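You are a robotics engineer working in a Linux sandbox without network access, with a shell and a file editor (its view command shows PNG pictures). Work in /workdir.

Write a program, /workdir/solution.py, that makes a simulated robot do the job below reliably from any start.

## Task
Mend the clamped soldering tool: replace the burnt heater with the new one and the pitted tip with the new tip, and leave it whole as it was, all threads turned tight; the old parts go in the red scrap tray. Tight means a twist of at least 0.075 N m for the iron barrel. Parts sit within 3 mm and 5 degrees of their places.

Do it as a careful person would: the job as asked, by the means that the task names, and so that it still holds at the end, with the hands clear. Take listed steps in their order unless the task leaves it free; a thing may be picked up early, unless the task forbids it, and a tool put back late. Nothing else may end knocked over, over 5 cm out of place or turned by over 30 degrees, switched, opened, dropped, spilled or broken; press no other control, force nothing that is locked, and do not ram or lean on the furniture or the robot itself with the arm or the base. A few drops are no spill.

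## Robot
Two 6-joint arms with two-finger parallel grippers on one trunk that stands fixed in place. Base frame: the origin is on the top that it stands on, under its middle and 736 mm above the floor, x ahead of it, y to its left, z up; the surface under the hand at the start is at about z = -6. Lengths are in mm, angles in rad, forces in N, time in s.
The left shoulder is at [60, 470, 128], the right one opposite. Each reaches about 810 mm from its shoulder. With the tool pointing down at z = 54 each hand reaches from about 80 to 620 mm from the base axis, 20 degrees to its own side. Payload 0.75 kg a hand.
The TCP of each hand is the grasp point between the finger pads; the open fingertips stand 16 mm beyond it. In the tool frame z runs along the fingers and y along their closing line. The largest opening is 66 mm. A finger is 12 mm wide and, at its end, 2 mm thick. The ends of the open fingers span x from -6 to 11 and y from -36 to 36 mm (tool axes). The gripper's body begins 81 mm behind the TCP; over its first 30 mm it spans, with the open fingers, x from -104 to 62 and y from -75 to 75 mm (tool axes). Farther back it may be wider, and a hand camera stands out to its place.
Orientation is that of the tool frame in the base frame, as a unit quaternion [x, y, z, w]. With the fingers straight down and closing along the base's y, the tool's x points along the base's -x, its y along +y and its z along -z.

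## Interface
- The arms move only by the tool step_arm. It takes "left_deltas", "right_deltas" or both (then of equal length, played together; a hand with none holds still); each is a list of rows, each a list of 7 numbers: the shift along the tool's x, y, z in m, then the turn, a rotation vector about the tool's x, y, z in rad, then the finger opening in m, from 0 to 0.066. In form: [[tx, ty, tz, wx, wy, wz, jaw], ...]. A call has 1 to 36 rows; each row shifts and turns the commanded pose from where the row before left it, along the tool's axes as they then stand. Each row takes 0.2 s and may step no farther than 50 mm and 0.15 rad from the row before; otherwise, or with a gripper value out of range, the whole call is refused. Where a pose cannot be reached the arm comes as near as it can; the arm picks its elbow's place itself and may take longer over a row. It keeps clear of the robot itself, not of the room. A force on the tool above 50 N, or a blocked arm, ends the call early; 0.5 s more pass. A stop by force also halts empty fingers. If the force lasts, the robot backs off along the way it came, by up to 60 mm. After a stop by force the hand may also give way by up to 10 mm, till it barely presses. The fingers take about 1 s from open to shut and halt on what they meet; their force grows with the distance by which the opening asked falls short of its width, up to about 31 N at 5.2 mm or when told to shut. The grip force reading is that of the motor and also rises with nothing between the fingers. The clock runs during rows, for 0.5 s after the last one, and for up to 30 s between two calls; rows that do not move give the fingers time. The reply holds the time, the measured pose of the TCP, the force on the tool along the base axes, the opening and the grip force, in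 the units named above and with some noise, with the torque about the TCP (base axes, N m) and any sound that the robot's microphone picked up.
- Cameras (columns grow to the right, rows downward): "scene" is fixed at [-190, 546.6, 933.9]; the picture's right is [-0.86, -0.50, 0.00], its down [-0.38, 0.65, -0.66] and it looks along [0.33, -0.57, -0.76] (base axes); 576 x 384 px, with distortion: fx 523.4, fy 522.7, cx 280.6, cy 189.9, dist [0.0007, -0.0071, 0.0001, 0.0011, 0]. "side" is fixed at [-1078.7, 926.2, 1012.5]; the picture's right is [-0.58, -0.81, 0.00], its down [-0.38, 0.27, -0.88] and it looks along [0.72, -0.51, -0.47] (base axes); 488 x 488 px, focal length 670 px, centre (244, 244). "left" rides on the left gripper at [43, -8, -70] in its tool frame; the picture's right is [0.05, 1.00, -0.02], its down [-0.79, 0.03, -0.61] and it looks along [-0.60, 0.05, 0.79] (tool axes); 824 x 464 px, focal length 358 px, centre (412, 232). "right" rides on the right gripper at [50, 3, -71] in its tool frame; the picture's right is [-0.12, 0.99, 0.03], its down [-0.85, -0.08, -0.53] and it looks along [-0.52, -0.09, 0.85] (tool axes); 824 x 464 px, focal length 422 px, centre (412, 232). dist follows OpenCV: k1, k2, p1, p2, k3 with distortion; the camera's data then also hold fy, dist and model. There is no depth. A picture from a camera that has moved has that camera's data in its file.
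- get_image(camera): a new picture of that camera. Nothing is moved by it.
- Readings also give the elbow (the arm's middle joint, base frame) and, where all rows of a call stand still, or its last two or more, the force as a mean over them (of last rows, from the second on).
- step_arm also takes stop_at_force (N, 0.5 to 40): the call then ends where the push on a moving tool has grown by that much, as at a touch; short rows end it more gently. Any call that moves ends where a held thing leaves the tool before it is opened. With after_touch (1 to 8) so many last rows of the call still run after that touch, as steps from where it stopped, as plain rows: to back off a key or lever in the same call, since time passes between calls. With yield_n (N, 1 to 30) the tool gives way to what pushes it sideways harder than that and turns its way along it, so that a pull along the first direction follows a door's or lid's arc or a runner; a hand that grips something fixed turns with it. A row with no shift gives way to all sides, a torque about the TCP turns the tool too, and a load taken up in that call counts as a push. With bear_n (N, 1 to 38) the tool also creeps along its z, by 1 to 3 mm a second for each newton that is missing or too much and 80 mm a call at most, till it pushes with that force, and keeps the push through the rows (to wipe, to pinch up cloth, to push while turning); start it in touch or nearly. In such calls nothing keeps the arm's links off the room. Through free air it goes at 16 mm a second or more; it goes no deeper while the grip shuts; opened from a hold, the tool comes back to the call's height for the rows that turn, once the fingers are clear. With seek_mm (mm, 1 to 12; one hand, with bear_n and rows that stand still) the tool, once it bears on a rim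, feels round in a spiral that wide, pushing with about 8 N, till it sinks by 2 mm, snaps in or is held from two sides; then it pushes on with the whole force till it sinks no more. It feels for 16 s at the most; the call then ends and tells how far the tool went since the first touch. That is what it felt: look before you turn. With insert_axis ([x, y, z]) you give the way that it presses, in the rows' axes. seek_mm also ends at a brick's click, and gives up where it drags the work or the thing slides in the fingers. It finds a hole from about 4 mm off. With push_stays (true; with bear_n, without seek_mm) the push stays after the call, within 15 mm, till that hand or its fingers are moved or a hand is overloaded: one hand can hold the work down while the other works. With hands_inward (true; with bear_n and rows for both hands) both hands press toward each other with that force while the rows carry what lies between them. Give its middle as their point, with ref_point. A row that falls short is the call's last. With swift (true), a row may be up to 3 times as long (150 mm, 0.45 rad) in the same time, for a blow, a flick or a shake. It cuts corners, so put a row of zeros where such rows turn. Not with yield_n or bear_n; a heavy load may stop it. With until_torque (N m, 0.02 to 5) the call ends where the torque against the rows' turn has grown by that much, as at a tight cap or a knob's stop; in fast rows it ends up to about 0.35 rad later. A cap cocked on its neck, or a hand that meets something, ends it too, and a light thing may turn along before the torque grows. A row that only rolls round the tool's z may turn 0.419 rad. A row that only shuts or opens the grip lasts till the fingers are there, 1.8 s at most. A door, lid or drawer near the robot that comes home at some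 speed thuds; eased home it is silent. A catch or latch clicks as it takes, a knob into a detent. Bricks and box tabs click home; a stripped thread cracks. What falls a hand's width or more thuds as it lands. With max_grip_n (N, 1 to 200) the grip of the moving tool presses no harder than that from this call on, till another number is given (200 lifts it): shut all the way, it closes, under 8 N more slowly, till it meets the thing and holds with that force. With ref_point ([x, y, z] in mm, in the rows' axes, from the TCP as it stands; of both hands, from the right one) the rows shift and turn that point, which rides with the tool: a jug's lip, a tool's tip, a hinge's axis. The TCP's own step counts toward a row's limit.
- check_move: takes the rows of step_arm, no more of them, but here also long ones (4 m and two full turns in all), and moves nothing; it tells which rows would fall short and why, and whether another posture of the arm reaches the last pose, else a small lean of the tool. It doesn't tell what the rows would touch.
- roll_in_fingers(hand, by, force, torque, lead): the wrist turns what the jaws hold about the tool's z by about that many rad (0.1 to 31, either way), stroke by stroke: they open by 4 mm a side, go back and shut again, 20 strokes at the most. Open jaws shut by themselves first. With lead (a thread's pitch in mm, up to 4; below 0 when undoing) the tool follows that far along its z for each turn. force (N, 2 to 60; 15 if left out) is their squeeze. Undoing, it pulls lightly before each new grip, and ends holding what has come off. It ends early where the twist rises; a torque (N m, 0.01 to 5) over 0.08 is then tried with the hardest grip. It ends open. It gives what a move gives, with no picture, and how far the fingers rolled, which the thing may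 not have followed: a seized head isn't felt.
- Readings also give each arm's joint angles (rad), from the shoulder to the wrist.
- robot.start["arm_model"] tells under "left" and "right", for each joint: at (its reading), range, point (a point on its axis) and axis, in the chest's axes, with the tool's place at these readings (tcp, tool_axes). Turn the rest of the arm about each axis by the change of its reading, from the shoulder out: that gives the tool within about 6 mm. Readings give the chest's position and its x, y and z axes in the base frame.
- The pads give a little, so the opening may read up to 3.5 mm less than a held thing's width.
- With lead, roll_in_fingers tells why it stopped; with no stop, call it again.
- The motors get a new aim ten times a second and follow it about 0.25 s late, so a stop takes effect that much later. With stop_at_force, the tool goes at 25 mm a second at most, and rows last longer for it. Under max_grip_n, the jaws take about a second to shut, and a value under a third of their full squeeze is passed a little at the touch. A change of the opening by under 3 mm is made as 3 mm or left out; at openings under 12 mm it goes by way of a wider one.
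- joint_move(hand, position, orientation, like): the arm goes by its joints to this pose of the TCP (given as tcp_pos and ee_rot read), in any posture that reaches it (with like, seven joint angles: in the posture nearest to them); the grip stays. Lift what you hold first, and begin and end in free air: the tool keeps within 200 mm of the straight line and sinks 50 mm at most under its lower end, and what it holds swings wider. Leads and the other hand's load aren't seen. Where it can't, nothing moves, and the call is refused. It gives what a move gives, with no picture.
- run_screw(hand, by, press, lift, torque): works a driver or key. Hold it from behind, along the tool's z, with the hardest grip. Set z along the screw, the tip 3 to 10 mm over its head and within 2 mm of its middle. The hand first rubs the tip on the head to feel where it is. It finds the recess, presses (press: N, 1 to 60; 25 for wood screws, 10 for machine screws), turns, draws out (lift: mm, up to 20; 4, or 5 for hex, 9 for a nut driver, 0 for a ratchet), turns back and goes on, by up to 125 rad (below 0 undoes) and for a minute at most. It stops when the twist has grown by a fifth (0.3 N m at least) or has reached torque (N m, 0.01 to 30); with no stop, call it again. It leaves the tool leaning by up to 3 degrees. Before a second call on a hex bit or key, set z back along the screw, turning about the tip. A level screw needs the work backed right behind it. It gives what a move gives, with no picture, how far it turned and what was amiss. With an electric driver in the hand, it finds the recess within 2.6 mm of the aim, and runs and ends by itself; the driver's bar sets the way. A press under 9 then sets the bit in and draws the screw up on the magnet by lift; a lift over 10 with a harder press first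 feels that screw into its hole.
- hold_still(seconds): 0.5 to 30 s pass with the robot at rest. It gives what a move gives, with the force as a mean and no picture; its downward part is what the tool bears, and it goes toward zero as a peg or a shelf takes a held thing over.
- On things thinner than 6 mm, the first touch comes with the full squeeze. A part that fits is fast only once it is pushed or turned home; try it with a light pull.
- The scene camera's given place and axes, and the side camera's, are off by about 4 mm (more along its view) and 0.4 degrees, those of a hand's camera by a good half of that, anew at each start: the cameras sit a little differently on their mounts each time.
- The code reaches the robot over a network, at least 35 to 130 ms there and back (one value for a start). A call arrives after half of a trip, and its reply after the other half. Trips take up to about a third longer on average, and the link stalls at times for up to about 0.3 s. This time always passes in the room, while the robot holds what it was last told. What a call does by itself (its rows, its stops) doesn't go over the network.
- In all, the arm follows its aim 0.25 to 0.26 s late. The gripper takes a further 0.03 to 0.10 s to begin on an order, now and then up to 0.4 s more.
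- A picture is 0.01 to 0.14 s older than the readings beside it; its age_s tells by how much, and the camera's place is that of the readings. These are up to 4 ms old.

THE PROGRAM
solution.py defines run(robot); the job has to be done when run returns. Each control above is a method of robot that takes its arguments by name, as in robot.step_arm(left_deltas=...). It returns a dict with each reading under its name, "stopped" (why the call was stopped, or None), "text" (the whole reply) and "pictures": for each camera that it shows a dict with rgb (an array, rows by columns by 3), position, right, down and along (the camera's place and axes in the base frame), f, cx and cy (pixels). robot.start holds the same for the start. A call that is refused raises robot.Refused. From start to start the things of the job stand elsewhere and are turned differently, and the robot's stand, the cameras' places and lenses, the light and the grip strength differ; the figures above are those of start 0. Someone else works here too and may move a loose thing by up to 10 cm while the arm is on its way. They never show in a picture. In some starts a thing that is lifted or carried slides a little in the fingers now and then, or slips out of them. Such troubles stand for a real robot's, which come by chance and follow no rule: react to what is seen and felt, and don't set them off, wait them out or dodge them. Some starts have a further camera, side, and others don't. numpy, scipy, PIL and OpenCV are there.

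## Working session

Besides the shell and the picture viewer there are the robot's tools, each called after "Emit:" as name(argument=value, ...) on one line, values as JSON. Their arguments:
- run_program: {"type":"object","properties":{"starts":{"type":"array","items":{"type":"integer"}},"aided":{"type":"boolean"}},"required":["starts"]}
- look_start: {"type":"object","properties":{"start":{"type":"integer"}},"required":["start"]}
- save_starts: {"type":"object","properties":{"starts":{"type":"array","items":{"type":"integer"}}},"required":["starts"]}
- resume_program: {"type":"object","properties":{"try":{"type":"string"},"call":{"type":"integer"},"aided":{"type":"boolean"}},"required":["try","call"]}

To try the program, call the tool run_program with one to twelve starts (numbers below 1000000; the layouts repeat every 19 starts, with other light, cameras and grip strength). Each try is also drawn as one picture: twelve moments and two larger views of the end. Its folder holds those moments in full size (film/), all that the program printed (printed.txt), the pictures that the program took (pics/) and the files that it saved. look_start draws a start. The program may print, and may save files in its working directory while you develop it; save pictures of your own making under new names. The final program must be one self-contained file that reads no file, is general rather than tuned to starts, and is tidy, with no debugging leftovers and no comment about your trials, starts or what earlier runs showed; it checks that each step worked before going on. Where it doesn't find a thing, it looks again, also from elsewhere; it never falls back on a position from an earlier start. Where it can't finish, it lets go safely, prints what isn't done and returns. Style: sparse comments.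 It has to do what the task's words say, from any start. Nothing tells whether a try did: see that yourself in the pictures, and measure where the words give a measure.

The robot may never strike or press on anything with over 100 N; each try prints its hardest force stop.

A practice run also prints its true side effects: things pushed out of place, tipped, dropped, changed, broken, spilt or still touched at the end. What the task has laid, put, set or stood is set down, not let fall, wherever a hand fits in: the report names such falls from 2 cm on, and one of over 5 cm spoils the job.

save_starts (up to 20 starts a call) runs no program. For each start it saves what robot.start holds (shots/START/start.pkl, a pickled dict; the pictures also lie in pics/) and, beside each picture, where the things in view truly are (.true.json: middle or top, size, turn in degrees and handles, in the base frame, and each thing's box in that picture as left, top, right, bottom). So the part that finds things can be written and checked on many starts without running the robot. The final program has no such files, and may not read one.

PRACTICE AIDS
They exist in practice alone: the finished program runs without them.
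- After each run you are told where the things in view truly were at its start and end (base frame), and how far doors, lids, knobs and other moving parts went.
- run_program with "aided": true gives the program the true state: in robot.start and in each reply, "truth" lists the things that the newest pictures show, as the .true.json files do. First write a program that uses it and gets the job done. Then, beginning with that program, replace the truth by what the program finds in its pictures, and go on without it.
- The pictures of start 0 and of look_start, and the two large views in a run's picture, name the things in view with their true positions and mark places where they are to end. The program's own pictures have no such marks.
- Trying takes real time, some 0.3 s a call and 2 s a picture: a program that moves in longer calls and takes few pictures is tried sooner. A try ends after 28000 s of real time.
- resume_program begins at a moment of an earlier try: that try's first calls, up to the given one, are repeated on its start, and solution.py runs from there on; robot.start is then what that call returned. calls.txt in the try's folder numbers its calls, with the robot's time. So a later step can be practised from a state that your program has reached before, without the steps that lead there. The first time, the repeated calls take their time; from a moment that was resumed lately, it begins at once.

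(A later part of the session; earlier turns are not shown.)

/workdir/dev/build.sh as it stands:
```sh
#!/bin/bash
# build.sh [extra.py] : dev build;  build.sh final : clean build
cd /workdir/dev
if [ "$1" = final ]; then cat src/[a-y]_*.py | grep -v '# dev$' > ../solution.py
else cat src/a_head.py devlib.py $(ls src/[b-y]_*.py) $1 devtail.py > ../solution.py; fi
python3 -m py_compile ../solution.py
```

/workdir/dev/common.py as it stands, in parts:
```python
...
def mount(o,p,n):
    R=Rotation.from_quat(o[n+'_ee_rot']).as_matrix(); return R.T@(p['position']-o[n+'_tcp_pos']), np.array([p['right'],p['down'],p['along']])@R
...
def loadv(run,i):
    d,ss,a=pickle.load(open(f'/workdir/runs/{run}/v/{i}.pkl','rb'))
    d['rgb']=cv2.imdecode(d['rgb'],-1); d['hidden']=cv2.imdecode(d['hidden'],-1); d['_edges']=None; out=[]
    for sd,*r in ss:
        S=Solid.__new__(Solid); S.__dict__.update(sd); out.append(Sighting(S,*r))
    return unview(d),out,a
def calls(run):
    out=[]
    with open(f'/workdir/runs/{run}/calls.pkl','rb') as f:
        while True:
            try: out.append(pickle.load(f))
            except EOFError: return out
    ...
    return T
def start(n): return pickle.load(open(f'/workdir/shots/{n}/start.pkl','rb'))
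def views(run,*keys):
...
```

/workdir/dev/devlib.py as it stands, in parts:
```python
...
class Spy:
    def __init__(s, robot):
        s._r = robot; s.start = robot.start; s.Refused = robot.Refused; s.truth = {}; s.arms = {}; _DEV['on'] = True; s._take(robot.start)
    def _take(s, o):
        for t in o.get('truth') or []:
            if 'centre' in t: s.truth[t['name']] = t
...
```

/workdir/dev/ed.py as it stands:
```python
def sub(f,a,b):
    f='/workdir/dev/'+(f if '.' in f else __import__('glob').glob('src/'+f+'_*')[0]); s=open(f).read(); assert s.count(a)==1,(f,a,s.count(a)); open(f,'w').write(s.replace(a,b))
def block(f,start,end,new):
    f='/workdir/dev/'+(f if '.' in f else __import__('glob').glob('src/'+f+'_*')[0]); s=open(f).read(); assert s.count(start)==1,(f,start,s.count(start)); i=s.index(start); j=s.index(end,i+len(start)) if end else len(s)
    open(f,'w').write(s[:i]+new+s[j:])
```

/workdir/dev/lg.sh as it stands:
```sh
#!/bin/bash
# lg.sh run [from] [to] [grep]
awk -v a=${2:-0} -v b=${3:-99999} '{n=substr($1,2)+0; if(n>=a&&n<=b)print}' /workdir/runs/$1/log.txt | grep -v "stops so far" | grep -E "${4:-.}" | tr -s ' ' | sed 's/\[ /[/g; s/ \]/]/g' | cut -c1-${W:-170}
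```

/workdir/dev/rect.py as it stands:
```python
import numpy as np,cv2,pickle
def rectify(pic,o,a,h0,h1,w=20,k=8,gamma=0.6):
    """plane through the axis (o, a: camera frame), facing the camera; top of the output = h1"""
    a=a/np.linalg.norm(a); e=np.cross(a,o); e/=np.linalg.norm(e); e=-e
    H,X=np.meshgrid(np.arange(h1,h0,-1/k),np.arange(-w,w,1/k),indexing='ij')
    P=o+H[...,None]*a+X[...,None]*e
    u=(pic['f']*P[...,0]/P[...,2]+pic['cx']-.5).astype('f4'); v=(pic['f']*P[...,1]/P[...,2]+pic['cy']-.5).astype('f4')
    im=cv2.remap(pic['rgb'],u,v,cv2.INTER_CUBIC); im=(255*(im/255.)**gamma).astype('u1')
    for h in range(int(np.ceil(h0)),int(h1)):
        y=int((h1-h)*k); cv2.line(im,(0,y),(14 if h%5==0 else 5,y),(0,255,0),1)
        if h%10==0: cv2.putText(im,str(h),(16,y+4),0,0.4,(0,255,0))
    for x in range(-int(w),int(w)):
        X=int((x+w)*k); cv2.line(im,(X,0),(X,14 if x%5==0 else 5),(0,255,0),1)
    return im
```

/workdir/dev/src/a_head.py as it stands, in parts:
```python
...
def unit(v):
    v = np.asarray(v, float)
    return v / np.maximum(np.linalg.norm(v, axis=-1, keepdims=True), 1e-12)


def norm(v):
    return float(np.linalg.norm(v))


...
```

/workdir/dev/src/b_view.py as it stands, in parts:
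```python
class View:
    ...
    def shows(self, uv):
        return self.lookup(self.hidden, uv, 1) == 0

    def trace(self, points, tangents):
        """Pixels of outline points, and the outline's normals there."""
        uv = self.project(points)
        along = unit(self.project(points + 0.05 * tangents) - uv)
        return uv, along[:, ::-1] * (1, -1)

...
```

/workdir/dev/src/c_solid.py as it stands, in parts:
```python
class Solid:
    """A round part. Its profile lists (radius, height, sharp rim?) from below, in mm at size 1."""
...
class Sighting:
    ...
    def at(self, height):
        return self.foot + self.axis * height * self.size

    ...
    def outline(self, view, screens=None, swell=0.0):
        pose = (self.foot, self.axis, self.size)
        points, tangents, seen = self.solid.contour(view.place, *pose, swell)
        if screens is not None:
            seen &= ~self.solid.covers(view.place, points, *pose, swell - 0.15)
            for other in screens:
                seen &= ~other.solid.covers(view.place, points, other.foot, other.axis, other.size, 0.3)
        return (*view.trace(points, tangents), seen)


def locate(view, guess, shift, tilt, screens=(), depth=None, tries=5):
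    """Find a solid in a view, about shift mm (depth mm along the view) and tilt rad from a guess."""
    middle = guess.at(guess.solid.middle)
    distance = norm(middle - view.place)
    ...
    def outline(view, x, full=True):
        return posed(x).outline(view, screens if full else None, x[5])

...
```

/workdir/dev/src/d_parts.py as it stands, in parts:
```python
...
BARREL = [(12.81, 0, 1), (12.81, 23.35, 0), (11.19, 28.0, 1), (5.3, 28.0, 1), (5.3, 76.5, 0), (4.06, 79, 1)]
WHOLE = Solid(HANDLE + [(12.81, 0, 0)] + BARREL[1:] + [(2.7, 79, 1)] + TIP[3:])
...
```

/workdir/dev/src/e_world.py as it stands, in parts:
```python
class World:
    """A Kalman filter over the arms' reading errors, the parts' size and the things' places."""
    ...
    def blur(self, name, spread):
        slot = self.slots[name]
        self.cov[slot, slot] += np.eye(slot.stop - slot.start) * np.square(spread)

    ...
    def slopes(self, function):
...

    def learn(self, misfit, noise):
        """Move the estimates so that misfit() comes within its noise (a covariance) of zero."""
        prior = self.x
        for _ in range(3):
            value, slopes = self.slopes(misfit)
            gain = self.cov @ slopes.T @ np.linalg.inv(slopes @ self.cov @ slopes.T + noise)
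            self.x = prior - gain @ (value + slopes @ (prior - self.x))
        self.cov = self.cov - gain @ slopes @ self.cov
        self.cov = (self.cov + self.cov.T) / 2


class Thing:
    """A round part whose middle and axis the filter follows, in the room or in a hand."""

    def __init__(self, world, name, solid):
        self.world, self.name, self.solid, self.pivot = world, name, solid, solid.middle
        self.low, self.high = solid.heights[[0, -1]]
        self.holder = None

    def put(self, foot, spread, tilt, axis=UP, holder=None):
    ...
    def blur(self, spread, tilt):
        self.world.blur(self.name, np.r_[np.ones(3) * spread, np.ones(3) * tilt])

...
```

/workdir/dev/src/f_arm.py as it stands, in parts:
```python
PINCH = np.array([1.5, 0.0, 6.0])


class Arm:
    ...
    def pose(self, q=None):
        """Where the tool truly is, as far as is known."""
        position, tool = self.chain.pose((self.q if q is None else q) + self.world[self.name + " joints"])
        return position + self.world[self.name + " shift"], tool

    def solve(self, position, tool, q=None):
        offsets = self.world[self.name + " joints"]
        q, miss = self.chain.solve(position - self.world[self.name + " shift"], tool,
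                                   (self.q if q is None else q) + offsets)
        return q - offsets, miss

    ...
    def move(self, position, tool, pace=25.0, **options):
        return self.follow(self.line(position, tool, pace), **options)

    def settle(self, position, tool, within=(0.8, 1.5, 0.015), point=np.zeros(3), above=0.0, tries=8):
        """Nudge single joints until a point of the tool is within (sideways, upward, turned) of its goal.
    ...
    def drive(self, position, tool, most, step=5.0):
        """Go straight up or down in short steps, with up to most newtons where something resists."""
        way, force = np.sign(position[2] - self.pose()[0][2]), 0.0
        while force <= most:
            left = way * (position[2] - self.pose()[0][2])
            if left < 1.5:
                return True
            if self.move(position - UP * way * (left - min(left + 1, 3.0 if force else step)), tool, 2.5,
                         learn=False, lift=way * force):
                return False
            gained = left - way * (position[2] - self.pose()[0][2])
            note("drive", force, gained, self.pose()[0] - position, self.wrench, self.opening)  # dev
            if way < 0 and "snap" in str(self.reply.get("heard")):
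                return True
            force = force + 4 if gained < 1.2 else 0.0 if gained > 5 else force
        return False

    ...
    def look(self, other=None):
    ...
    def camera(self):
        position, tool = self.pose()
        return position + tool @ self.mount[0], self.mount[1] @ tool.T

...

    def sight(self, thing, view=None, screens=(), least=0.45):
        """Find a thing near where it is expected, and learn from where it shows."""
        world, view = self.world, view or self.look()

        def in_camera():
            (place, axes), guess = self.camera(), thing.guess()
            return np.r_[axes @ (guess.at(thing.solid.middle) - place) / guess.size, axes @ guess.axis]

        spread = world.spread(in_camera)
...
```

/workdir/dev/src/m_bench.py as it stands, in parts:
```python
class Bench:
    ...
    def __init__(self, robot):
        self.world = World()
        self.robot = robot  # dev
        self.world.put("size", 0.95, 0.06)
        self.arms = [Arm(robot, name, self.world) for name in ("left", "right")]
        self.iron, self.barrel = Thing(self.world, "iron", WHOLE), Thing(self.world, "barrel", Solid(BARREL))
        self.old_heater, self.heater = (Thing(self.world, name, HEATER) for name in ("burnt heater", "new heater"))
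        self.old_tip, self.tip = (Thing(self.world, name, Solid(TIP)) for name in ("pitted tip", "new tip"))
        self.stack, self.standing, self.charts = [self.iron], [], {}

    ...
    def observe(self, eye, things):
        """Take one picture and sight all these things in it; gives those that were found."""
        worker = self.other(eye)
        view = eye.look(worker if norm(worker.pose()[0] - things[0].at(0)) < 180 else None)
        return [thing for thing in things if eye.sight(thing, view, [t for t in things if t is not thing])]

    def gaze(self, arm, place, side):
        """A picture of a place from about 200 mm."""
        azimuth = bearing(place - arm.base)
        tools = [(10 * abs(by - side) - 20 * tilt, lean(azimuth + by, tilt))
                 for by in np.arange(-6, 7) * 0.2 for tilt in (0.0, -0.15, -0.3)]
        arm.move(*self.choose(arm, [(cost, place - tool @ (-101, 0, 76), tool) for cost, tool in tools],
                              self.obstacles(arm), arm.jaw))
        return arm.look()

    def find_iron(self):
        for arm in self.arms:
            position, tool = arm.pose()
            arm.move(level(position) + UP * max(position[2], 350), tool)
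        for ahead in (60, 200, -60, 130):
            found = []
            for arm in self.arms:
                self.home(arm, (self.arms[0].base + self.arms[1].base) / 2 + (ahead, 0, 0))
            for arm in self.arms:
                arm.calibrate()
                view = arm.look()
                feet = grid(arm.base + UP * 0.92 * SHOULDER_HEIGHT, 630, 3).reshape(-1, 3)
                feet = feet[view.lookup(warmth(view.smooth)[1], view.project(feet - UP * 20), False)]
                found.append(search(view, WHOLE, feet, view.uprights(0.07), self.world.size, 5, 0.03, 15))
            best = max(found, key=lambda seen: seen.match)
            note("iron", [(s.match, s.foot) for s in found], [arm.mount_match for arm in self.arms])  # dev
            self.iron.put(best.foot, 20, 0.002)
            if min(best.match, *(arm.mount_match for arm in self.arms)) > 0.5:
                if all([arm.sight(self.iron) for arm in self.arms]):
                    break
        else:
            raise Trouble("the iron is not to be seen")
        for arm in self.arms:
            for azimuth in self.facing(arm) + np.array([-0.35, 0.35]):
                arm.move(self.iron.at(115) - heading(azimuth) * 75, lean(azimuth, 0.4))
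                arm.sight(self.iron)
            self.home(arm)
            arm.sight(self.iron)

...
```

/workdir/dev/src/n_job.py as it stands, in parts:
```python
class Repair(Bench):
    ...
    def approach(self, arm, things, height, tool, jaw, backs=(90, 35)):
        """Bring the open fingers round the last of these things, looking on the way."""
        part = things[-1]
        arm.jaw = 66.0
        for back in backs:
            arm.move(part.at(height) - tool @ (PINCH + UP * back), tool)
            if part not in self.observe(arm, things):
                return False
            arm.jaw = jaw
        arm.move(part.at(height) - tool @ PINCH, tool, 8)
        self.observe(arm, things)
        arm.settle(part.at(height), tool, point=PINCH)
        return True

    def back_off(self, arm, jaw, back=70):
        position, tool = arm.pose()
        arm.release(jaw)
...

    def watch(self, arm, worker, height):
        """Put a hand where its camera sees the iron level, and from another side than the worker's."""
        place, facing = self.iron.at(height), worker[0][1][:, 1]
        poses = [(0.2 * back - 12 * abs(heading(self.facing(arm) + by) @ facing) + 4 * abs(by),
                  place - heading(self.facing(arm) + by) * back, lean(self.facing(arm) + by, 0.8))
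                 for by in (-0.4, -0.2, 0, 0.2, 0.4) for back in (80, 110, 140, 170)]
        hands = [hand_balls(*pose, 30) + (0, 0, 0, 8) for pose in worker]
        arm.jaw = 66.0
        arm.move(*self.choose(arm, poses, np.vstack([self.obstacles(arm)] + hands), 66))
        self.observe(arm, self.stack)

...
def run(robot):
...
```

```bash
cd /workdir/dev; python3 - <<'E'
from common import *
for n in range(0,19,2):
    s=start(n); print(n,*[(mount(s,s['pictures'][a],a)[0],mount(s,s['pictures'][a],a)[1][2],round(s['pictures'][a]['f'])) for a in ('left','right')])
for c in calls('016_start21'):
    if 128<=c[0]<=142: o=c[3]; print(c[0],o['right_tcp_pos'],o['right_opening'],o['right_grip_force'],o['right_ft_force'])
E
./lg.sh 016_start21 120 178 "truth|drive" | cut -c1-240; ls ../runs/016_start21/pics | head -40 | tr '\n' ' '
```

```text
0 (array([ 44.39,  -7.87, -70.96]), array([-0.6 ,  0.05,  0.79]), 358) (array([ 48.02,   2.62, -71.64]), array([-0.52, -0.09,  0.85]), 422)
2 (array([ 45.21,  -4.17, -69.76]), array([-0.54,  0.07,  0.84]), 362) (array([ 44.1 ,   3.87, -73.26]), array([-0.56, -0.09,  0.82]), 380)
4 (array([ 49.35,  -2.35, -74.93]), array([-0.55,  0.02,  0.84]), 394) (array([ 49.03,  -0.15, -70.91]), array([-0.62, -0.07,  0.78]), 390)
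6 (array([ 55.45,  -0.25, -75.37]), array([-0.62, -0.01,  0.78]), 433) (array([ 47.95,   7.9 , -75.28]), array([-0.54,  0.03,  0.84]), 428)
8 (array([ 45.06,  -6.71, -71.8 ]), array([-0.6 ,  0.06,  0.8 ]), 427) (array([ 51.81,   8.46, -73.18]), array([-0.58,  0.03,  0.82]), 385)
10 (array([ 47.69,  -0.31, -73.51]), array([-0.53,  0.05,  0.85]), 375) (array([ 53.92,   9.  , -74.39]), array([-0.52,  0.03,  0.85]), 404)
12 (array([ 49.98,   2.05, -73.1 ]), array([-0.5 ,  0.07,  0.86]), 409) (array([ 45.85,  -0.56, -74.32]), array([-0.64, -0.1 ,  0.77]), 407)
14 (array([ 55.69,  -1.06, -73.76]), array([-0.53, -0.01,  0.85]), 415) (array([ 52.38,   0.51, -72.89]), array([-0.54,  0.03,  0.84]), 360)
16 (array([ 52.78,   1.4 , -72.08]), array([-0.6, -0. ,  0.8]), 350) (array([ 46.68,  -1.08, -72.12]), array([-0.52, -0.02,  0.85]), 354)
18 (array([ 54.23,  -1.76, -72.87]), array([-0.54,  0.07,  0.84]), 411) (array([ 47.81,   5.2 , -74.42]), array([-0.51,  0.01,  0.86]), 435)
128 [68.9, 17.6, 238.7] 40.1 0.0 [-2.3, -7.4, -0.7]
130 [64.6, 36.2, 221.0] 40.1 0.1 [0.8, -7.1, -0.8]
132 [66.5, 34.0, 223.3] 40.1 0.0 [-1.2, -0.8, 0.1]
133 [64.6, 33.6, 222.2] 40.1 0.0 [1.4, 1.3, 0.4]
134 [64.4, 33.7, 222.4] 40.1 0.0 [0.1, 3.6, 1.9]
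135 [64.6, 33.5, 221.8] 40.1 0.0 [0.6, 4.6, 2.4]
136 [67.1, 33.5, 222.0] 40.1 0.0 [0.5, 1.8, 1.4]
137 [63.8, 33.9, 222.9] 40.1 0.0 [1.3, 1.9, 1.6]
138 [65.2, 33.7, 221.8] 40.1 0.1 [1.3, 1.5, 1.4]
139 [65.2, 33.7, 221.7] 40.1 0.0 [1.9, 1.2, 2.1]
140 [65.3, 34.2, 222.3] 0.0 25.9 [1.0, 3.3, 1.4]
141 [65.3, 34.2, 222.3] 0.0 25.4 [-0.1, 0.2, 1.1]
142 [65.0, 34.4, 222.4] 40.1 0.1 [-0.5, 0.1, 1.4]
#170 230s drive 0.0 0.112 [0.67 -0.72 -27.89] [0.4 0. -5.5 0.28 -0.03 -0.14] 5.5 
#171 231s drive 4.0 11.64 [0.68 0.86 -16.25] [0.5 3.1 -3.1 -0.27 0.02 0.12] 5.5 
#172 232s drive 0.0 2.967 [0.41 -0.93 -13.28] [0.8 -1.5 -4.8 0.21 -0.04 -0.12] 5.5 
#173 234s drive 0.0 1.882 [-0.08 -0.67 -11.4] [0.4 -0.8 -4.5 0.22 -0.01 -0.13] 5.5 
#174 235s drive 0.0 2.713 [0.27 0.41 -8.69] [-0.8 -0.2 -5. 0.12 0.03 -0.02] 5.5 
#175 237s drive 0.0 0.784 [-0.31 -0.21 -7.9] [0.2 0.1 -4.2 0.23 -0.02 -0.1] 5.5 
#176 238s drive 4.0 10.559 [-1.47 -0.29 2.66] [1.5 8.3 0.6 -0.25 0.01 0.15] 5.5 
000_left.json 000_left.png 000_right.json 000_right.png 000_scene.json 000_scene.png 000_side.json 000_side.png 007_left.json 007_left.png 010_left.json 010_left.png 011_left.json 011_left.png 013_right.json 013_right.png 015_right.json 015_right.png 016_right.json 016_right.png 017_left.json 017_left.png 018_right.json 018_right.png 021_left.json 021_left.png 023_left.json 023_left.png 026_left.json 026_left.png 028_right.json 028_right.png 031_right.json 031_right.png 033_right.json 033_right.png 036_left.json 036_left.png 038_left.json 038_left.png 
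```

Emit:
save_starts(starts=[21])

```text
shots/21: start.pkl, pics/000_scene.true.json, pics/000_right.true.json, pics/000_left.true.json, pics/000_side.true.json
```

```bash
cd /workdir; cat runs/016_start21/pics/013_right.json | head -c 900; echo; head -14 runs/016_start21/calls.txt | cut -c1-100; du -sh runs/016_start21; df -h /workdir | tail -1
```

```text
{"position": [78.3, -283.2, 377.5], "right": [-0.976, 0.1989, -0.0878], "down": [0.0372, 0.5508, 0.8338], "along": [0.2142, 0.8106, -0.545], "f": 424.1, "cx": 412.0, "cy": 232.0, "age_s": 0.109}
1 1.0 s step_arm
2 2.2 s step_arm
3 6.8 s step_arm
4 10.0 s step_arm
5 11.5 s step_arm
6 11.6 s get_image
7 13.0 s step_arm
8 13.2 s get_image
9 13.6 s get_image
10 15.4 s step_arm
11 15.5 s get_image
12 16.9 s step_arm
13 17.1 s get_image
14 17.4 s get_image
169M	runs/016_start21
/dev/vda        252G  2.5G   79G   3% /
```

```bash
cd /workdir/dev; cat > replay.py <<'E'
from common import *
import common
class Done(Exception): pass
class Replay:
    class Refused(Exception): pass
    def __init__(s,run,until=9999):
        d=f'/workdir/runs/{run}'; s.n=0; s.until=until; s.arms={}
        s.start=pickle.load(open(d+'/start.pkl','rb')) if os.path.exists(d+'/start.pkl') else start(int(run.split('start')[1]))
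        s.calls={c[0]:c for c in calls(run)}
        s.pics=sorted((f for f in glob.glob(d+'/pics/*.png') if '/000_' not in f),key=lambda f:int(os.path.basename(f).split('_')[0]))
    def tell(s,*a): pass
    def get_image(s,camera):
        s.n+=1
        while s.n in s.calls: s.n+=1
        if s.n>s.until: raise Done
        f=s.pics.pop(0); assert camera in f,(s.n,f,camera); p=json.load(open(f[:-3]+'json')); p['rgb']=np.array(Image.open(f).convert('RGB')); return {'pictures':{camera:p}}
    def step_arm(s,**k):
        if s.n+1 in s.calls: s.n+=1; s.last=s.calls[s.n][3]
        if s.n>s.until: raise Done
        return s.last
def replay(run,a,b,keys=None):
    R=Replay(run,b); common.Spy=lambda r:r
    def note(*x,view=None,seen=()):
        if R.n>=a and (not keys or x[0] in keys): print('#%d'%R.n,*[round(float(v),3) if isinstance(v,(float,np.floating)) else v for v in x])
    common.note=note; common.R=R
    try: common.run(R)
    except Done: pass
E
cat > t16.py <<'E'
from replay import *
L=World.learn
def learn(s,m,noise):
    v,J=s.slopes(m); P=J@s.cov@J.T
    L(s,m,noise)
    if common.R.n>=126: print('   learn',v,'prior',np.sqrt(np.diag(P)),'noise',np.sqrt(np.diag(noise)),'after',m())
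World.learn=learn
np.set_printoptions(precision=3)
replay('016_start21',126,132,['sight'])
E
time python3 t16.py
```

```text
#127 sight right iron 0.0 [0. 0. 0.] [-0.012 -0.013] [8.125 6.329 5.315] 1.001
#127 sight right burnt heater 0.33 [ 4.936 -0.281  8.604] [0.519 0.104] [8.043 6.363 5.182] 1.001
#127 sight right pitted tip 0.81 [ 0.495 -1.224  0.564] [0.117 0.05 ] [8.134 6.369 5.332] 1.001
   learn [-0.225 -0.049  1.416 -0.002 -0.   ] prior [8.063 6.406 5.396 0.032 0.032] noise [0.197 1.283 9.108 0.01  0.105] after [ 0.003  0.121  1.043 -0.    -0.001]
#129 sight right iron 0.0 [0. 0. 0.] [-0.013 -0.013] [1.724 2.483 4.394] 1.001
#129 sight right burnt heater 0.55 [-4.679  0.921 10.969] [-0.897  0.912] [2.075 2.536 4.455] 1.001
   learn [  4.214 -11.018   1.924   0.012  -0.019] prior [2.01  2.257 4.631 0.032 0.032] noise [0.406 2.858 8.322 0.009 0.09 ] after [ 0.418 -3.085 -7.549  0.    -0.016]
#129 sight right pitted tip 0.83 [ 1.406  6.066 -9.222] [ 1.013 -2.227] [0.91  0.867 3.731] 0.996
   learn [-2.603  7.655 -7.715  0.004  0.017] prior [0.738 1.018 3.73  0.009 0.029] noise [0.168 0.407 2.686 0.007 0.089] after [-0.285  1.638 -8.858  0.011  0.015]
#131 sight right iron 0.0 [0. 0. 0.] [-0.005 -0.003] [1.334 1.706 2.172] 0.994
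#131 sight right burnt heater 0.73 [ 3.422  0.493 -0.002] [-0.146  1.632] [1.282 1.686 2.29 ] 0.994
   learn [-3.477  0.028  0.112 -0.021  0.001] prior [1.244 1.742 2.269 0.008 0.029] noise [0.35  7.355 5.437 0.017 0.091] after [-0.275 -0.242 -1.29  -0.018 -0.011]
#131 sight right pitted tip 0.83 [-3.838  6.963 -3.846] [ 0.606 -1.457] [0.322 1.665 1.788] 0.993
   learn [ 2.536  3.2   -7.9    0.011  0.005] prior [0.336 1.64  1.808 0.005 0.027] noise [0.148 0.769 2.483 0.006 0.077] after [ 0.584  2.381 -8.399  0.004  0.06 ]
real	0m8.295s
user	0m8.557s
sys	0m0.136s
```

```bash
cd /workdir/dev; python3 - <<'E'
from ed import *
block('f','    def sight(self, thing',None,'''    def sight(self, thing, view=None, screens=()):
        """Find a thing near where it is expected, and learn from where it shows."""
        world, view = self.world, view or self.look()
        guess, screens = thing.guess(), [screen.guess() for screen in screens]

        def in_camera():
            (place, axes), now = self.camera(), thing.guess()
            return np.r_[axes @ (now.at(thing.solid.middle) - place) / now.size, axes @ now.axis]

        spread, far = world.spread(in_camera), norm(in_camera()[:3])
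        shift, tilt = 1.2 * spread[:3].max() + 1.0, 1.2 * spread[3:].max() + 0.01
        seen = locate(view, guess, shift, tilt, screens, max(shift, 0.04 * far))
        if seen.match < 0.62 and guess.showing(view, screens) > PLAIN:
            wider = locate(view, guess, shift + 4, tilt + (0.1 if thing.holder else 0.03), screens, shift + 0.06 * far)
            seen = wider if wider.match > max(seen.match + 0.1, 0.55) else seen
        showing = seen.showing(view, screens)
        note("sight", self.name, thing.name, round(seen.match, 2), showing, seen.at(thing.solid.middle) - thing.at(thing.solid.middle), np.degrees(seen.axis[:2]), spread[:3], world.size, view=view, seen=[seen])  # dev
        if seen.match < 0.45 or showing < 25:
            return False
        middle, axis = view.axes @ (seen.at(thing.solid.middle) - view.place) / seen.size, view.axes @ seen.axis
        across = unit(np.cross(middle, axis))
        frame = np.array([across, np.cross(across, unit(middle)), unit(middle)])

        def misfit():
            now = in_camera()
            return np.r_[frame @ (now[:3] - middle), np.array([across, np.cross(axis, across)]) @ (now[3:] - axis)]

        slender = far / np.ptp(thing.solid.sides[:, 1])
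        floor = [0.05 + 0.0007 * far, 0.1 + 0.0012 * far, 0.005 * far * slender, 0.0015 * slender, 0.012 * slender]
        noise = np.diag(np.square(floor)) + 4 * seen.cov
        for _ in range(12):
            if world.surprise(misfit, noise) < 16:
                break
            note("surprise", world.surprise(misfit, noise))  # dev
            if showing < PLAIN or seen.match < 0.55:
                return False
            if thing.holder is not self:
                world.blur(self.name + " shift", 1.5)
                world.blur(self.name + " joints", 0.005)
            if thing.loose:
                thing.blur(2.0, 0.04)
        world.learn(misfit, noise)
        view.place, view.axes = self.camera()
        return True


''')
sub('f','PINCH = np.array([1.5, 0.0, 6.0])','PINCH = np.array([1.5, 0.0, 6.0])\nPLAIN = 70  # mm of outline by which a thing can be told from its background')
sub('e','    def learn(self','''    def surprise(self, misfit, noise):
        value, slopes = self.slopes(misfit)
        return float(value @ np.linalg.solve(slopes @ self.cov @ slopes.T + noise, value))

    def learn(self''')
sub('e','def __init__(self, world, name, solid):','def __init__(self, world, name, solid, loose=True):')
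sub('e','        self.holder = None\n','        self.holder, self.loose = None, loose\n')
sub('m','''        self.iron, self.barrel = Thing(self.world, "iron", WHOLE), Thing(self.world, "barrel", Solid(BARREL))
''','''        self.iron = Thing(self.world, "iron", WHOLE, loose=False)
        self.barrel = Thing(self.world, "barrel", Solid(BARREL))
''')
sub('c','''        return (*view.trace(points, tangents), seen)
''','''        return (*view.trace(points, tangents), seen)

    def showing(self, view, screens):
        uv, _, seen = self.outline(view, screens)
        return int((seen & view.shows(uv)).sum())
''')
block('m','        return [thing for thing in things if eye.sight','    def gaze','''        screens = {thing: [other for other in things if other is not thing] for thing in things}
        things = sorted(things, key=lambda thing: -thing.guess().showing(view, [s.guess() for s in screens[thing]]))
        return [thing for thing in things if eye.sight(thing, view, screens[thing])]

''')
block('n','        view = arm.look()\n        for spread','    def watch','''        arm.load.blur((0.5, 0.2, 0.5), (0.015, 0.005, 0.015))
        return arm.sight(arm.load, screens=self.stack)

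''')
block('n','''        arm.move(part.at(height) - tool @ PINCH, tool, 8)
''','        return True','''        arm.move(part.at(height) - tool @ PINCH, tool, 8)
        for _ in range(3):
            self.observe(arm, things)
            before = arm.pose()[0]
            if arm.settle(part.at(height), tool, (1.0, 1.5, 0.02), PINCH, tries=5) and norm(arm.pose()[0] - before) < 3:
                break
''')
sub('n','''        part = things[-1]
        arm.jaw = 66.0
''','''        part, arm.jaw = things[-1], 66.0
''')
sub('devlib.py',"s._take(robot.start)","s._take(robot.start); _pk.dump(robot.start, open('start.pkl', 'wb'))")
E
./build.sh
cat > sm.sh <<'E'
#!/bin/bash
# sm.sh runprefix [grep] : short summary
for d in /workdir/runs/$1*; do r=$(basename $d); echo "== $r"; /workdir/dev/lg.sh $r 0 9999 "${2:->>|seize|TROUBLE|CRASH|fitted|gap}" | sed 's/stopped in row \([0-9]*\) (\([a-z]*\) hand)/r\1/; s/step_arm None//; s/ \[.stopped.*//' | grep -v "heard: pop\|heard: snap"; grep -A30 CRASH $d/log.txt | tail -4; done
E
chmod +x sm.sh
```

```text
(no output)
```

Emit:
run_program(starts=[40,41,42,43,44,50], aided=true)

```text
start 40: the program ran to its end; ended at 573 s after 482 calls; force stops 0; side effects: none; picture: runs/018_start40/film.png
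truly, at the start (base frame, mm): new tip middle [-5.0, 243.0, 45.0], turned 52.0 degrees; new heater middle [-3.0, 288.0, 47.0], turned -114.0 degrees; iron barrel middle [58.0, 51.0, 189.0], turned -91.0 degrees; red scrap tray top [7.0, -169.0, 3.0], turned -91.0 degrees; soldering iron leaflet middle [338.0, 260.0, 123.0], turned -68.0 degrees; loose mains plug middle [254.0, -383.0, 7.0], turned -86.0 degrees; spares block middle [-23.0, 264.0, 16.0], turned -114.0 degrees
truly, at the end (base frame, mm): new tip middle [58.0, 51.0, 220.0], turned 85.0 degrees; iron barrel middle [58.0, 51.0, 189.0], turned -29.0 degrees; burnt heater middle [9.0, -159.0, 8.0], turned -150.0 degrees; pitted tip middle [-11.0, -182.0, 6.0], turned 45.0 degrees; red scrap tray top [4.0, -173.0, 3.0], turned -91.0 degrees; spares block middle [-23.0, 264.0, 16.0], turned -114.0 degrees; red scrap tray middle [4.0, -173.0, 9.0], turned -91.0 degrees; unplugged cord middle [153.0, -155.0, 4.0]; soldering iron leaflet middle [338.0, 260.0, 123.0], turned -68.0 degrees; loose mains plug middle [254.0, -383.0, 7.0], turned -86.0 degrees
The iron is mended.

start 41: the program ran to its end; ended at 604 s after 477 calls; force stops 0; side effects: none; picture: runs/018_start41/film.png
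truly, at the start (base frame, mm): new tip middle [56.0, 148.0, 38.0], turned 4.0 degrees; new heater middle [80.0, 191.0, 41.0], turned -116.0 degrees; iron barrel middle [155.0, 111.0, 176.0], turned -85.0 degrees; red scrap tray top [124.0, -112.0, -1.0], turned -85.0 degrees; soldering iron leaflet middle [375.0, 273.0, 134.0], turned -98.0 degrees; loose mains plug middle [419.0, -282.0, 3.0], turned -72.0 degrees; spares block middle [60.0, 169.0, 11.0], turned -116.0 degrees
truly, at the end (base frame, mm): new tip middle [155.0, 111.0, 205.0], turned -44.0 degrees; iron barrel middle [155.0, 111.0, 176.0], turned -94.0 degrees; burnt heater middle [137.0, -110.0, 3.0], turned 120.0 degrees; pitted tip middle [105.0, -107.0, 2.0], turned 171.0 degrees; red scrap tray top [124.0, -113.0, -1.0], turned -85.0 degrees; red scrap tray middle [124.0, -113.0, 5.0], turned -85.0 degrees; spares block middle [61.0, 169.0, 11.0], turned -116.0 degrees; unplugged cord middle [271.0, -84.0, 0.0]; soldering iron leaflet middle [425.0, 270.0, 134.0], turned -109.0 degrees; loose mains plug middle [419.0, -282.0, 3.0], turned -72.0 degrees
The iron is mended.

start 42: the program ran to its end; ended at 558 s after 461 calls; force stops 0; side effects: none; picture: runs/018_start42/film.png
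truly, at the start (base frame, mm): new tip middle [77.0, 182.0, 42.0], turned 81.0 degrees; new heater middle [59.0, 233.0, 45.0], turned -52.0 degrees; iron barrel middle [172.0, -8.0, 188.0], turned -84.0 degrees; red scrap tray top [147.0, -232.0, 0.0], turned -84.0 degrees; soldering iron leaflet middle [367.0, 150.0, 125.0], turned -72.0 degrees; unplugged cord middle [301.0, -197.0, 2.0]; red scrap tray middle [147.0, -232.0, 7.0], turned -84.0 degrees; spares block middle [71.0, 203.0, 14.0], turned -52.0 degrees
truly, at the end (base frame, mm): new tip middle [172.0, -8.0, 219.0], turned 119.0 degrees; new heater middle [172.0, -8.0, 185.0], turned -68.0 degrees; iron barrel middle [172.0, -8.0, 188.0], turned -114.0 degrees; burnt heater middle [159.0, -231.0, 5.0], turned -13.0 degrees; pitted tip middle [135.0, -226.0, 4.0], turned -17.0 degrees; red scrap tray top [147.0, -232.0, 0.0], turned -84.0 degrees; spares block middle [71.0, 204.0, 14.0], turned -52.0 degrees; red scrap tray middle [147.0, -232.0, 7.0], turned -84.0 degrees; soldering iron leaflet middle [367.0, 150.0, 125.0], turned -72.0 degrees; unplugged cord middle [301.0, -197.0, 2.0]
The iron is mended.

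start 43: the program ran to its end; ended at 612 s after 507 calls; force stops 0; side effects: none; picture: runs/018_start43/film.png
truly, at the start (base frame, mm): new tip middle [87.0, 174.0, 33.0], turned -120.0 degrees; new heater middle [93.0, 215.0, 36.0], turned -80.0 degrees; iron barrel middle [163.0, 8.0, 165.0], turned -84.0 degrees; red scrap tray top [136.0, -216.0, -4.0], turned -84.0 degrees; soldering iron leaflet middle [381.0, 142.0, 128.0], turned -81.0 degrees; unplugged cord middle [273.0, -186.0, -3.0]; red scrap tray middle [136.0, -216.0, 3.0], turned -84.0 degrees; spares block middle [90.0, 187.0, 8.0], turned -80.0 degrees; loose mains plug middle [431.0, -365.0, 0.0], turned -57.0 degrees
truly, at the end (base frame, mm): new tip middle [163.0, 8.0, 193.0], turned -93.0 degrees; new heater middle [163.0, 8.0, 163.0], turned -55.0 degrees; iron barrel middle [163.0, 8.0, 165.0], turned -110.0 degrees; burnt heater middle [152.0, -214.0, 1.0], turned 108.0 degrees; pitted tip middle [121.0, -208.0, -1.0], turned 164.0 degrees; red scrap tray top [140.0, -216.0, -4.0], turned -84.0 degrees; spares block middle [90.0, 187.0, 8.0], turned -80.0 degrees; red scrap tray middle [140.0, -216.0, 3.0], turned -84.0 degrees; unplugged cord middle [273.0, -186.0, -3.0]; soldering iron leaflet middle [381.0, 142.0, 128.0], turned -81.0 degrees
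The iron is mended.

start 44: the program ran to its end; ended at 586 s after 489 calls; force stops 0; side effects: none; picture: runs/018_start44/film.png
truly, at the start (base frame, mm): new tip middle [139.0, 175.0, 30.0], turned -96.0 degrees; new heater middle [128.0, 206.0, 33.0], turned -78.0 degrees; iron barrel middle [115.0, -53.0, 157.0], turned -90.0 degrees; red scrap tray top [64.0, -273.0, -6.0], turned -90.0 degrees; unplugged cord middle [219.0, -251.0, -5.0]; loose mains plug middle [374.0, -439.0, -2.0], turned -51.0 degrees; red scrap tray middle [64.0, -273.0, 1.0], turned -90.0 degrees; soldering iron leaflet middle [395.0, 19.0, 117.0], turned -83.0 degrees
truly, at the end (base frame, mm): new tip middle [116.0, -53.0, 185.0], turned -146.0 degrees; new heater middle [116.0, -53.0, 155.0], turned -115.0 degrees; iron barrel middle [115.0, -53.0, 157.0], turned -76.0 degrees; burnt heater middle [78.0, -269.0, -2.0], turned 156.0 degrees; pitted tip middle [53.0, -268.0, -3.0], turned -5.0 degrees; red scrap tray top [61.0, -271.0, -6.0], turned -90.0 degrees; spares block middle [127.0, 181.0, 5.0], turned -78.0 degrees; red scrap tray middle [61.0, -271.0, 1.0], turned -90.0 degrees; unplugged cord middle [219.0, -251.0, -5.0]; soldering iron leaflet middle [395.0, 19.0, 117.0], turned -83.0 degrees
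The iron is mended.

start 50: the program ran to its end; ended at 267 s after 204 calls; force stops 0; side effects: none; picture: runs/018_start50/film.png
truly, at the start (base frame, mm): new tip middle [259.0, -150.0, 36.0], turned -91.0 degrees; new heater middle [270.0, -207.0, 39.0], turned 87.0 degrees; iron barrel middle [120.0, -63.0, 165.0], turned 89.0 degrees; red scrap tray top [175.0, 156.0, -1.0], turned 89.0 degrees; spares block middle [278.0, -180.0, 11.0], turned 87.0 degrees; red scrap tray middle [175.0, 156.0, 6.0], turned 89.0 degrees; unplugged cord middle [60.0, 145.0, 1.0]
truly, at the end (base frame, mm): new tip middle [259.0, -150.0, 36.0], turned -91.0 degrees; new heater middle [270.0, -207.0, 39.0], turned 87.0 degrees; iron barrel middle [4.0, -209.0, 31.0], turned -43.0 degrees; burnt heater middle [193.0, 178.0, 4.0], turned 16.0 degrees; red scrap tray top [175.0, 156.0, -1.0], turned 89.0 degrees; red scrap tray middle [175.0, 156.0, 6.0], turned 89.0 degrees; unplugged cord middle [60.0, 145.0, 1.0]; spares block middle [278.0, -180.0, 11.0], turned 87.0 degrees; soldering iron leaflet middle [-198.0, -134.0, 121.0], turned 80.0 degrees; loose mains plug middle [-70.0, 330.0, 4.0], turned 135.0 degrees
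Not done: scrapping the burnt heater, fitting the new heater, fitting the new tip, screwing on the barrel (the burnt heater does not come out).
```

```bash
cd /workdir/dev; W=130 ./sm.sh 018 ">>|seize (pit|bur)|TROUBLE|CRASH|fitted|gap|spot" | sed 's/\[.*\]//' | tr '\n' ' ' | sed 's/==/\n==/g'; echo; W=230 ./lg.sh 018_start50 120 204 "truth|drive|sight left (pit|bur)" | head -50
```

```text
== 018_start40 #37 46s spot  93.498  #129 175s seize pitted tip 5.9   #168 223s seize burnt heater 3.1   #190 246s seize burnt heater 2.9   #304 361s fitted -0.401   #370 430s fitted -0.505   #467 556s >> step_arm r12: the torque grew by the amount asked; the commanded pose is now the measured o #480 568s gap -0.126  
== 018_start41 #37 49s spot  38.953  #132 184s seize pitted tip 5.2   #185 248s seize burnt heater 3.1   #192 257s >> step_arm r3: the arm was blocked; the commanded pose is now the measured one #214 279s seize burnt heater 2.9   #296 375s fitted -0.509   #356 444s fitted -0.576   #462 587s >> step_arm r3: the torque grew by the amount asked; the commanded pose is now the measured on #475 599s gap -0.192  
== 018_start42 #37 49s spot  114.563  #117 165s seize pitted tip 5.9   #154 209s seize burnt heater 3.2   #274 331s fitted 0.279   #341 405s fitted 0.585   #446 542s >> step_arm r6: the torque grew by the amount asked; the commanded pose is now the measured o #459 553s gap 0.193  
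== 018_start43 #37 48s spot  110.907  #149 200s seize pitted tip 5.0   #189 248s seize burnt heater 2.5   #198 258s >> step_arm r3: the arm was blocked; the commanded pose is now the measured one #209 270s seize burnt heater 2.9   #294 360s fitted -0.13   #369 436s fitted -0.133   #492 596s >> step_arm r5: the torque grew by the amount asked; the commanded pose is now the measured on #505 608s gap -0.18  
== 018_start44 #37 46s spot  100.088  #137 182s seize pitted tip 4.8   #174 228s seize burnt heater 2.8   #317 373s fitted -0.232   #381 444s fitted -0.847   #474 571s >> step_arm r13: the torque grew by the amount asked; the commanded pose is now the measured  #487 582s gap 0.103  
== 018_start50 #37 48s spot  107.363  #159 208s seize pitted tip 2.7   #204 267s TROUBLE the burnt heater does not come out  
#128 166s drive 0.0 3.465 [0.29 0.15 26.53] [-0.4 -0.5 3.6 -0.23 -0.04 0.07] 21.6 
#129 167s drive 0.0 3.999 [0.26 -0.22 22.54] [-0.5 0.1 4.7 -0.24 -0.07 0.04] 21.6 
#130 168s drive 0.0 3.2 [1.49 0.33 19.34] [0.2 1.2 4.1 -0.28 0. -0.02] 21.6 
#131 169s drive 0.0 3.488 [1.55 0.26 15.85] [0. 1.7 4.3 -0.2 0. 0.01] 21.6 
#132 170s drive 0.0 0.784 [1.4 0.88 15.06] [0.5 -2.3 17.9 -0.49 0.01 0.12] 21.6 
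#137 178s truth new tip 259,-150,15 t0 y-91| new heater 270,-207,6 t0 y87| barrel 4,-209,-4 t0 y-43| spares block 278,-180,-4 t0 y87| tray 175,156,-4 t0 y89| pitted tip 4,-208,20 t2 y129| burnt heater 120,-63,130 t1 y89| 
#148 195s sight left burnt heater 0.61 190 [0.7 3.65 2.71] [0.58 -0.76] [9.53 7.34 6.13] 0.888 [v26]
#148 195s sight left pitted tip 0.55 94 [-7.56 -22.81 -17.66] [-0.45 -0.78] [2.1 1.71 3.96] 0.888 [v27]
#150 197s sight left burnt heater 0.56 125 [0.26 2. 1.47] [0.36 0.99] [1.97 3. 3.44] 0.887 [v29]
#150 197s sight left pitted tip 0.72 80 [-9.19 -28.55 -19.24] [0.57 0.75] [0.55 1.51 3.07] 0.887 [v31]
#152 200s sight left burnt heater 0.57 187 [1.31 2.92 4.54] [-0.08 0.17] [2.52 3.25 2.91] 0.887 [v32]
#152 200s sight left pitted tip 0.41 84 [4.53 -0.14 13.09] [-3.58 1.33] [1.3 1.98 3.32] 0.885 [v34]
#157 205s sight left burnt heater 0.58 187 [1.09 2.77 0.91] [0.03 0.08] [2.08 2.5 1.46] 0.885 [v35]
#157 205s sight left pitted tip 0.41 88 [-1.14 -5.4 3.92] [0.38 1.1] [1.28 2.02 3.35] 0.885 [v37]
#160 210s drive 0.0 -0.063 [0.2 0.86 -28.06] [-1.7 0.1 -9.2 -0.4 -0.05 0.18] 2.7 
#161 211s drive 4.0 0.108 [0.5 0.75 -27.95] [3.2 -7.1 -3. 0.23 0.12 -0.18] 2.7 
#162 212s drive 8.0 0.005 [0.6 0.75 -27.95] [4.1 -8.2 -5.3 0.33 0.05 -0.25] 2.7 
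#163 213s drive 12.0 0.366 [1.01 0.58 -27.58] [1.9 -5.4 -10.9 0.33 -0.04 -0.05] 2.7 
#164 215s drive 16.0 48.762 [-1.97 -2.99 21.18] [0.4 -2.4 -3. 0.11 0.01 -0.19] 2.7 
#166 216s sight left pitted tip 0.36 55 [-3.29 4.13 -3.32] [1.93 -0.44] [0.83 0.97 1.3] 0.885 [v38]
#174 224s sight left pitted tip 0.26 57 [-1.32 4.79 -0.22] [17.02 -49.29] [0.86 1.12 1.41] 0.885 [v40]
#177 229s drive 0.0 2.999 [-0.05 0.07 19.] [1.2 -0.7 3.6 0.23 0.05 -0.03] 2.7 
#178 231s drive 0.0 1.297 [-0.25 0.06 17.7] [0.2 -1.8 9.4 0.51 0.21 0.09] 2.7 
#179 232s drive 0.0 0.596 [0.06 -0.13 17.1] [0.1 -1.8 8.8 0.44 0.12 -0.04] 2.7 
#184 239s truth new tip 259,-150,15 t0 y-91| new heater 270,-207,6 t0 y87| barrel 4,-209,-4 t0 y-43| spares block 278,-180,-4 t0 y87| tray 175,156,-4 t0 y89| pitted tip 4,-208,20 t2 y129| burnt heater 193,178,-5 t94 y16| 
#186 242s sight left burnt heater 0.52 181 [-23.36 4.63 37.49] [0.27 0.74] [8.3 10.83 5.99] 0.885 [v42]
#191 249s sight left burnt heater 0.32 190 [29.83 -3.53 20.13] [-0.65 1.35] [8.7 7.23 5.49] 0.885 [v44]
#196 256s sight left burnt heater 0.32 183 [-0.5 5.94 -6.26] [-1.75 0.05] [5.62 6.17 4.39] 0.885 [v46]
#201 262s sight left burnt heater 0.26 180 [-1.17 5.14 -7.88] [-2.6 0.17] [3.2 5.2 3.77] 0.885 [v48]
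```

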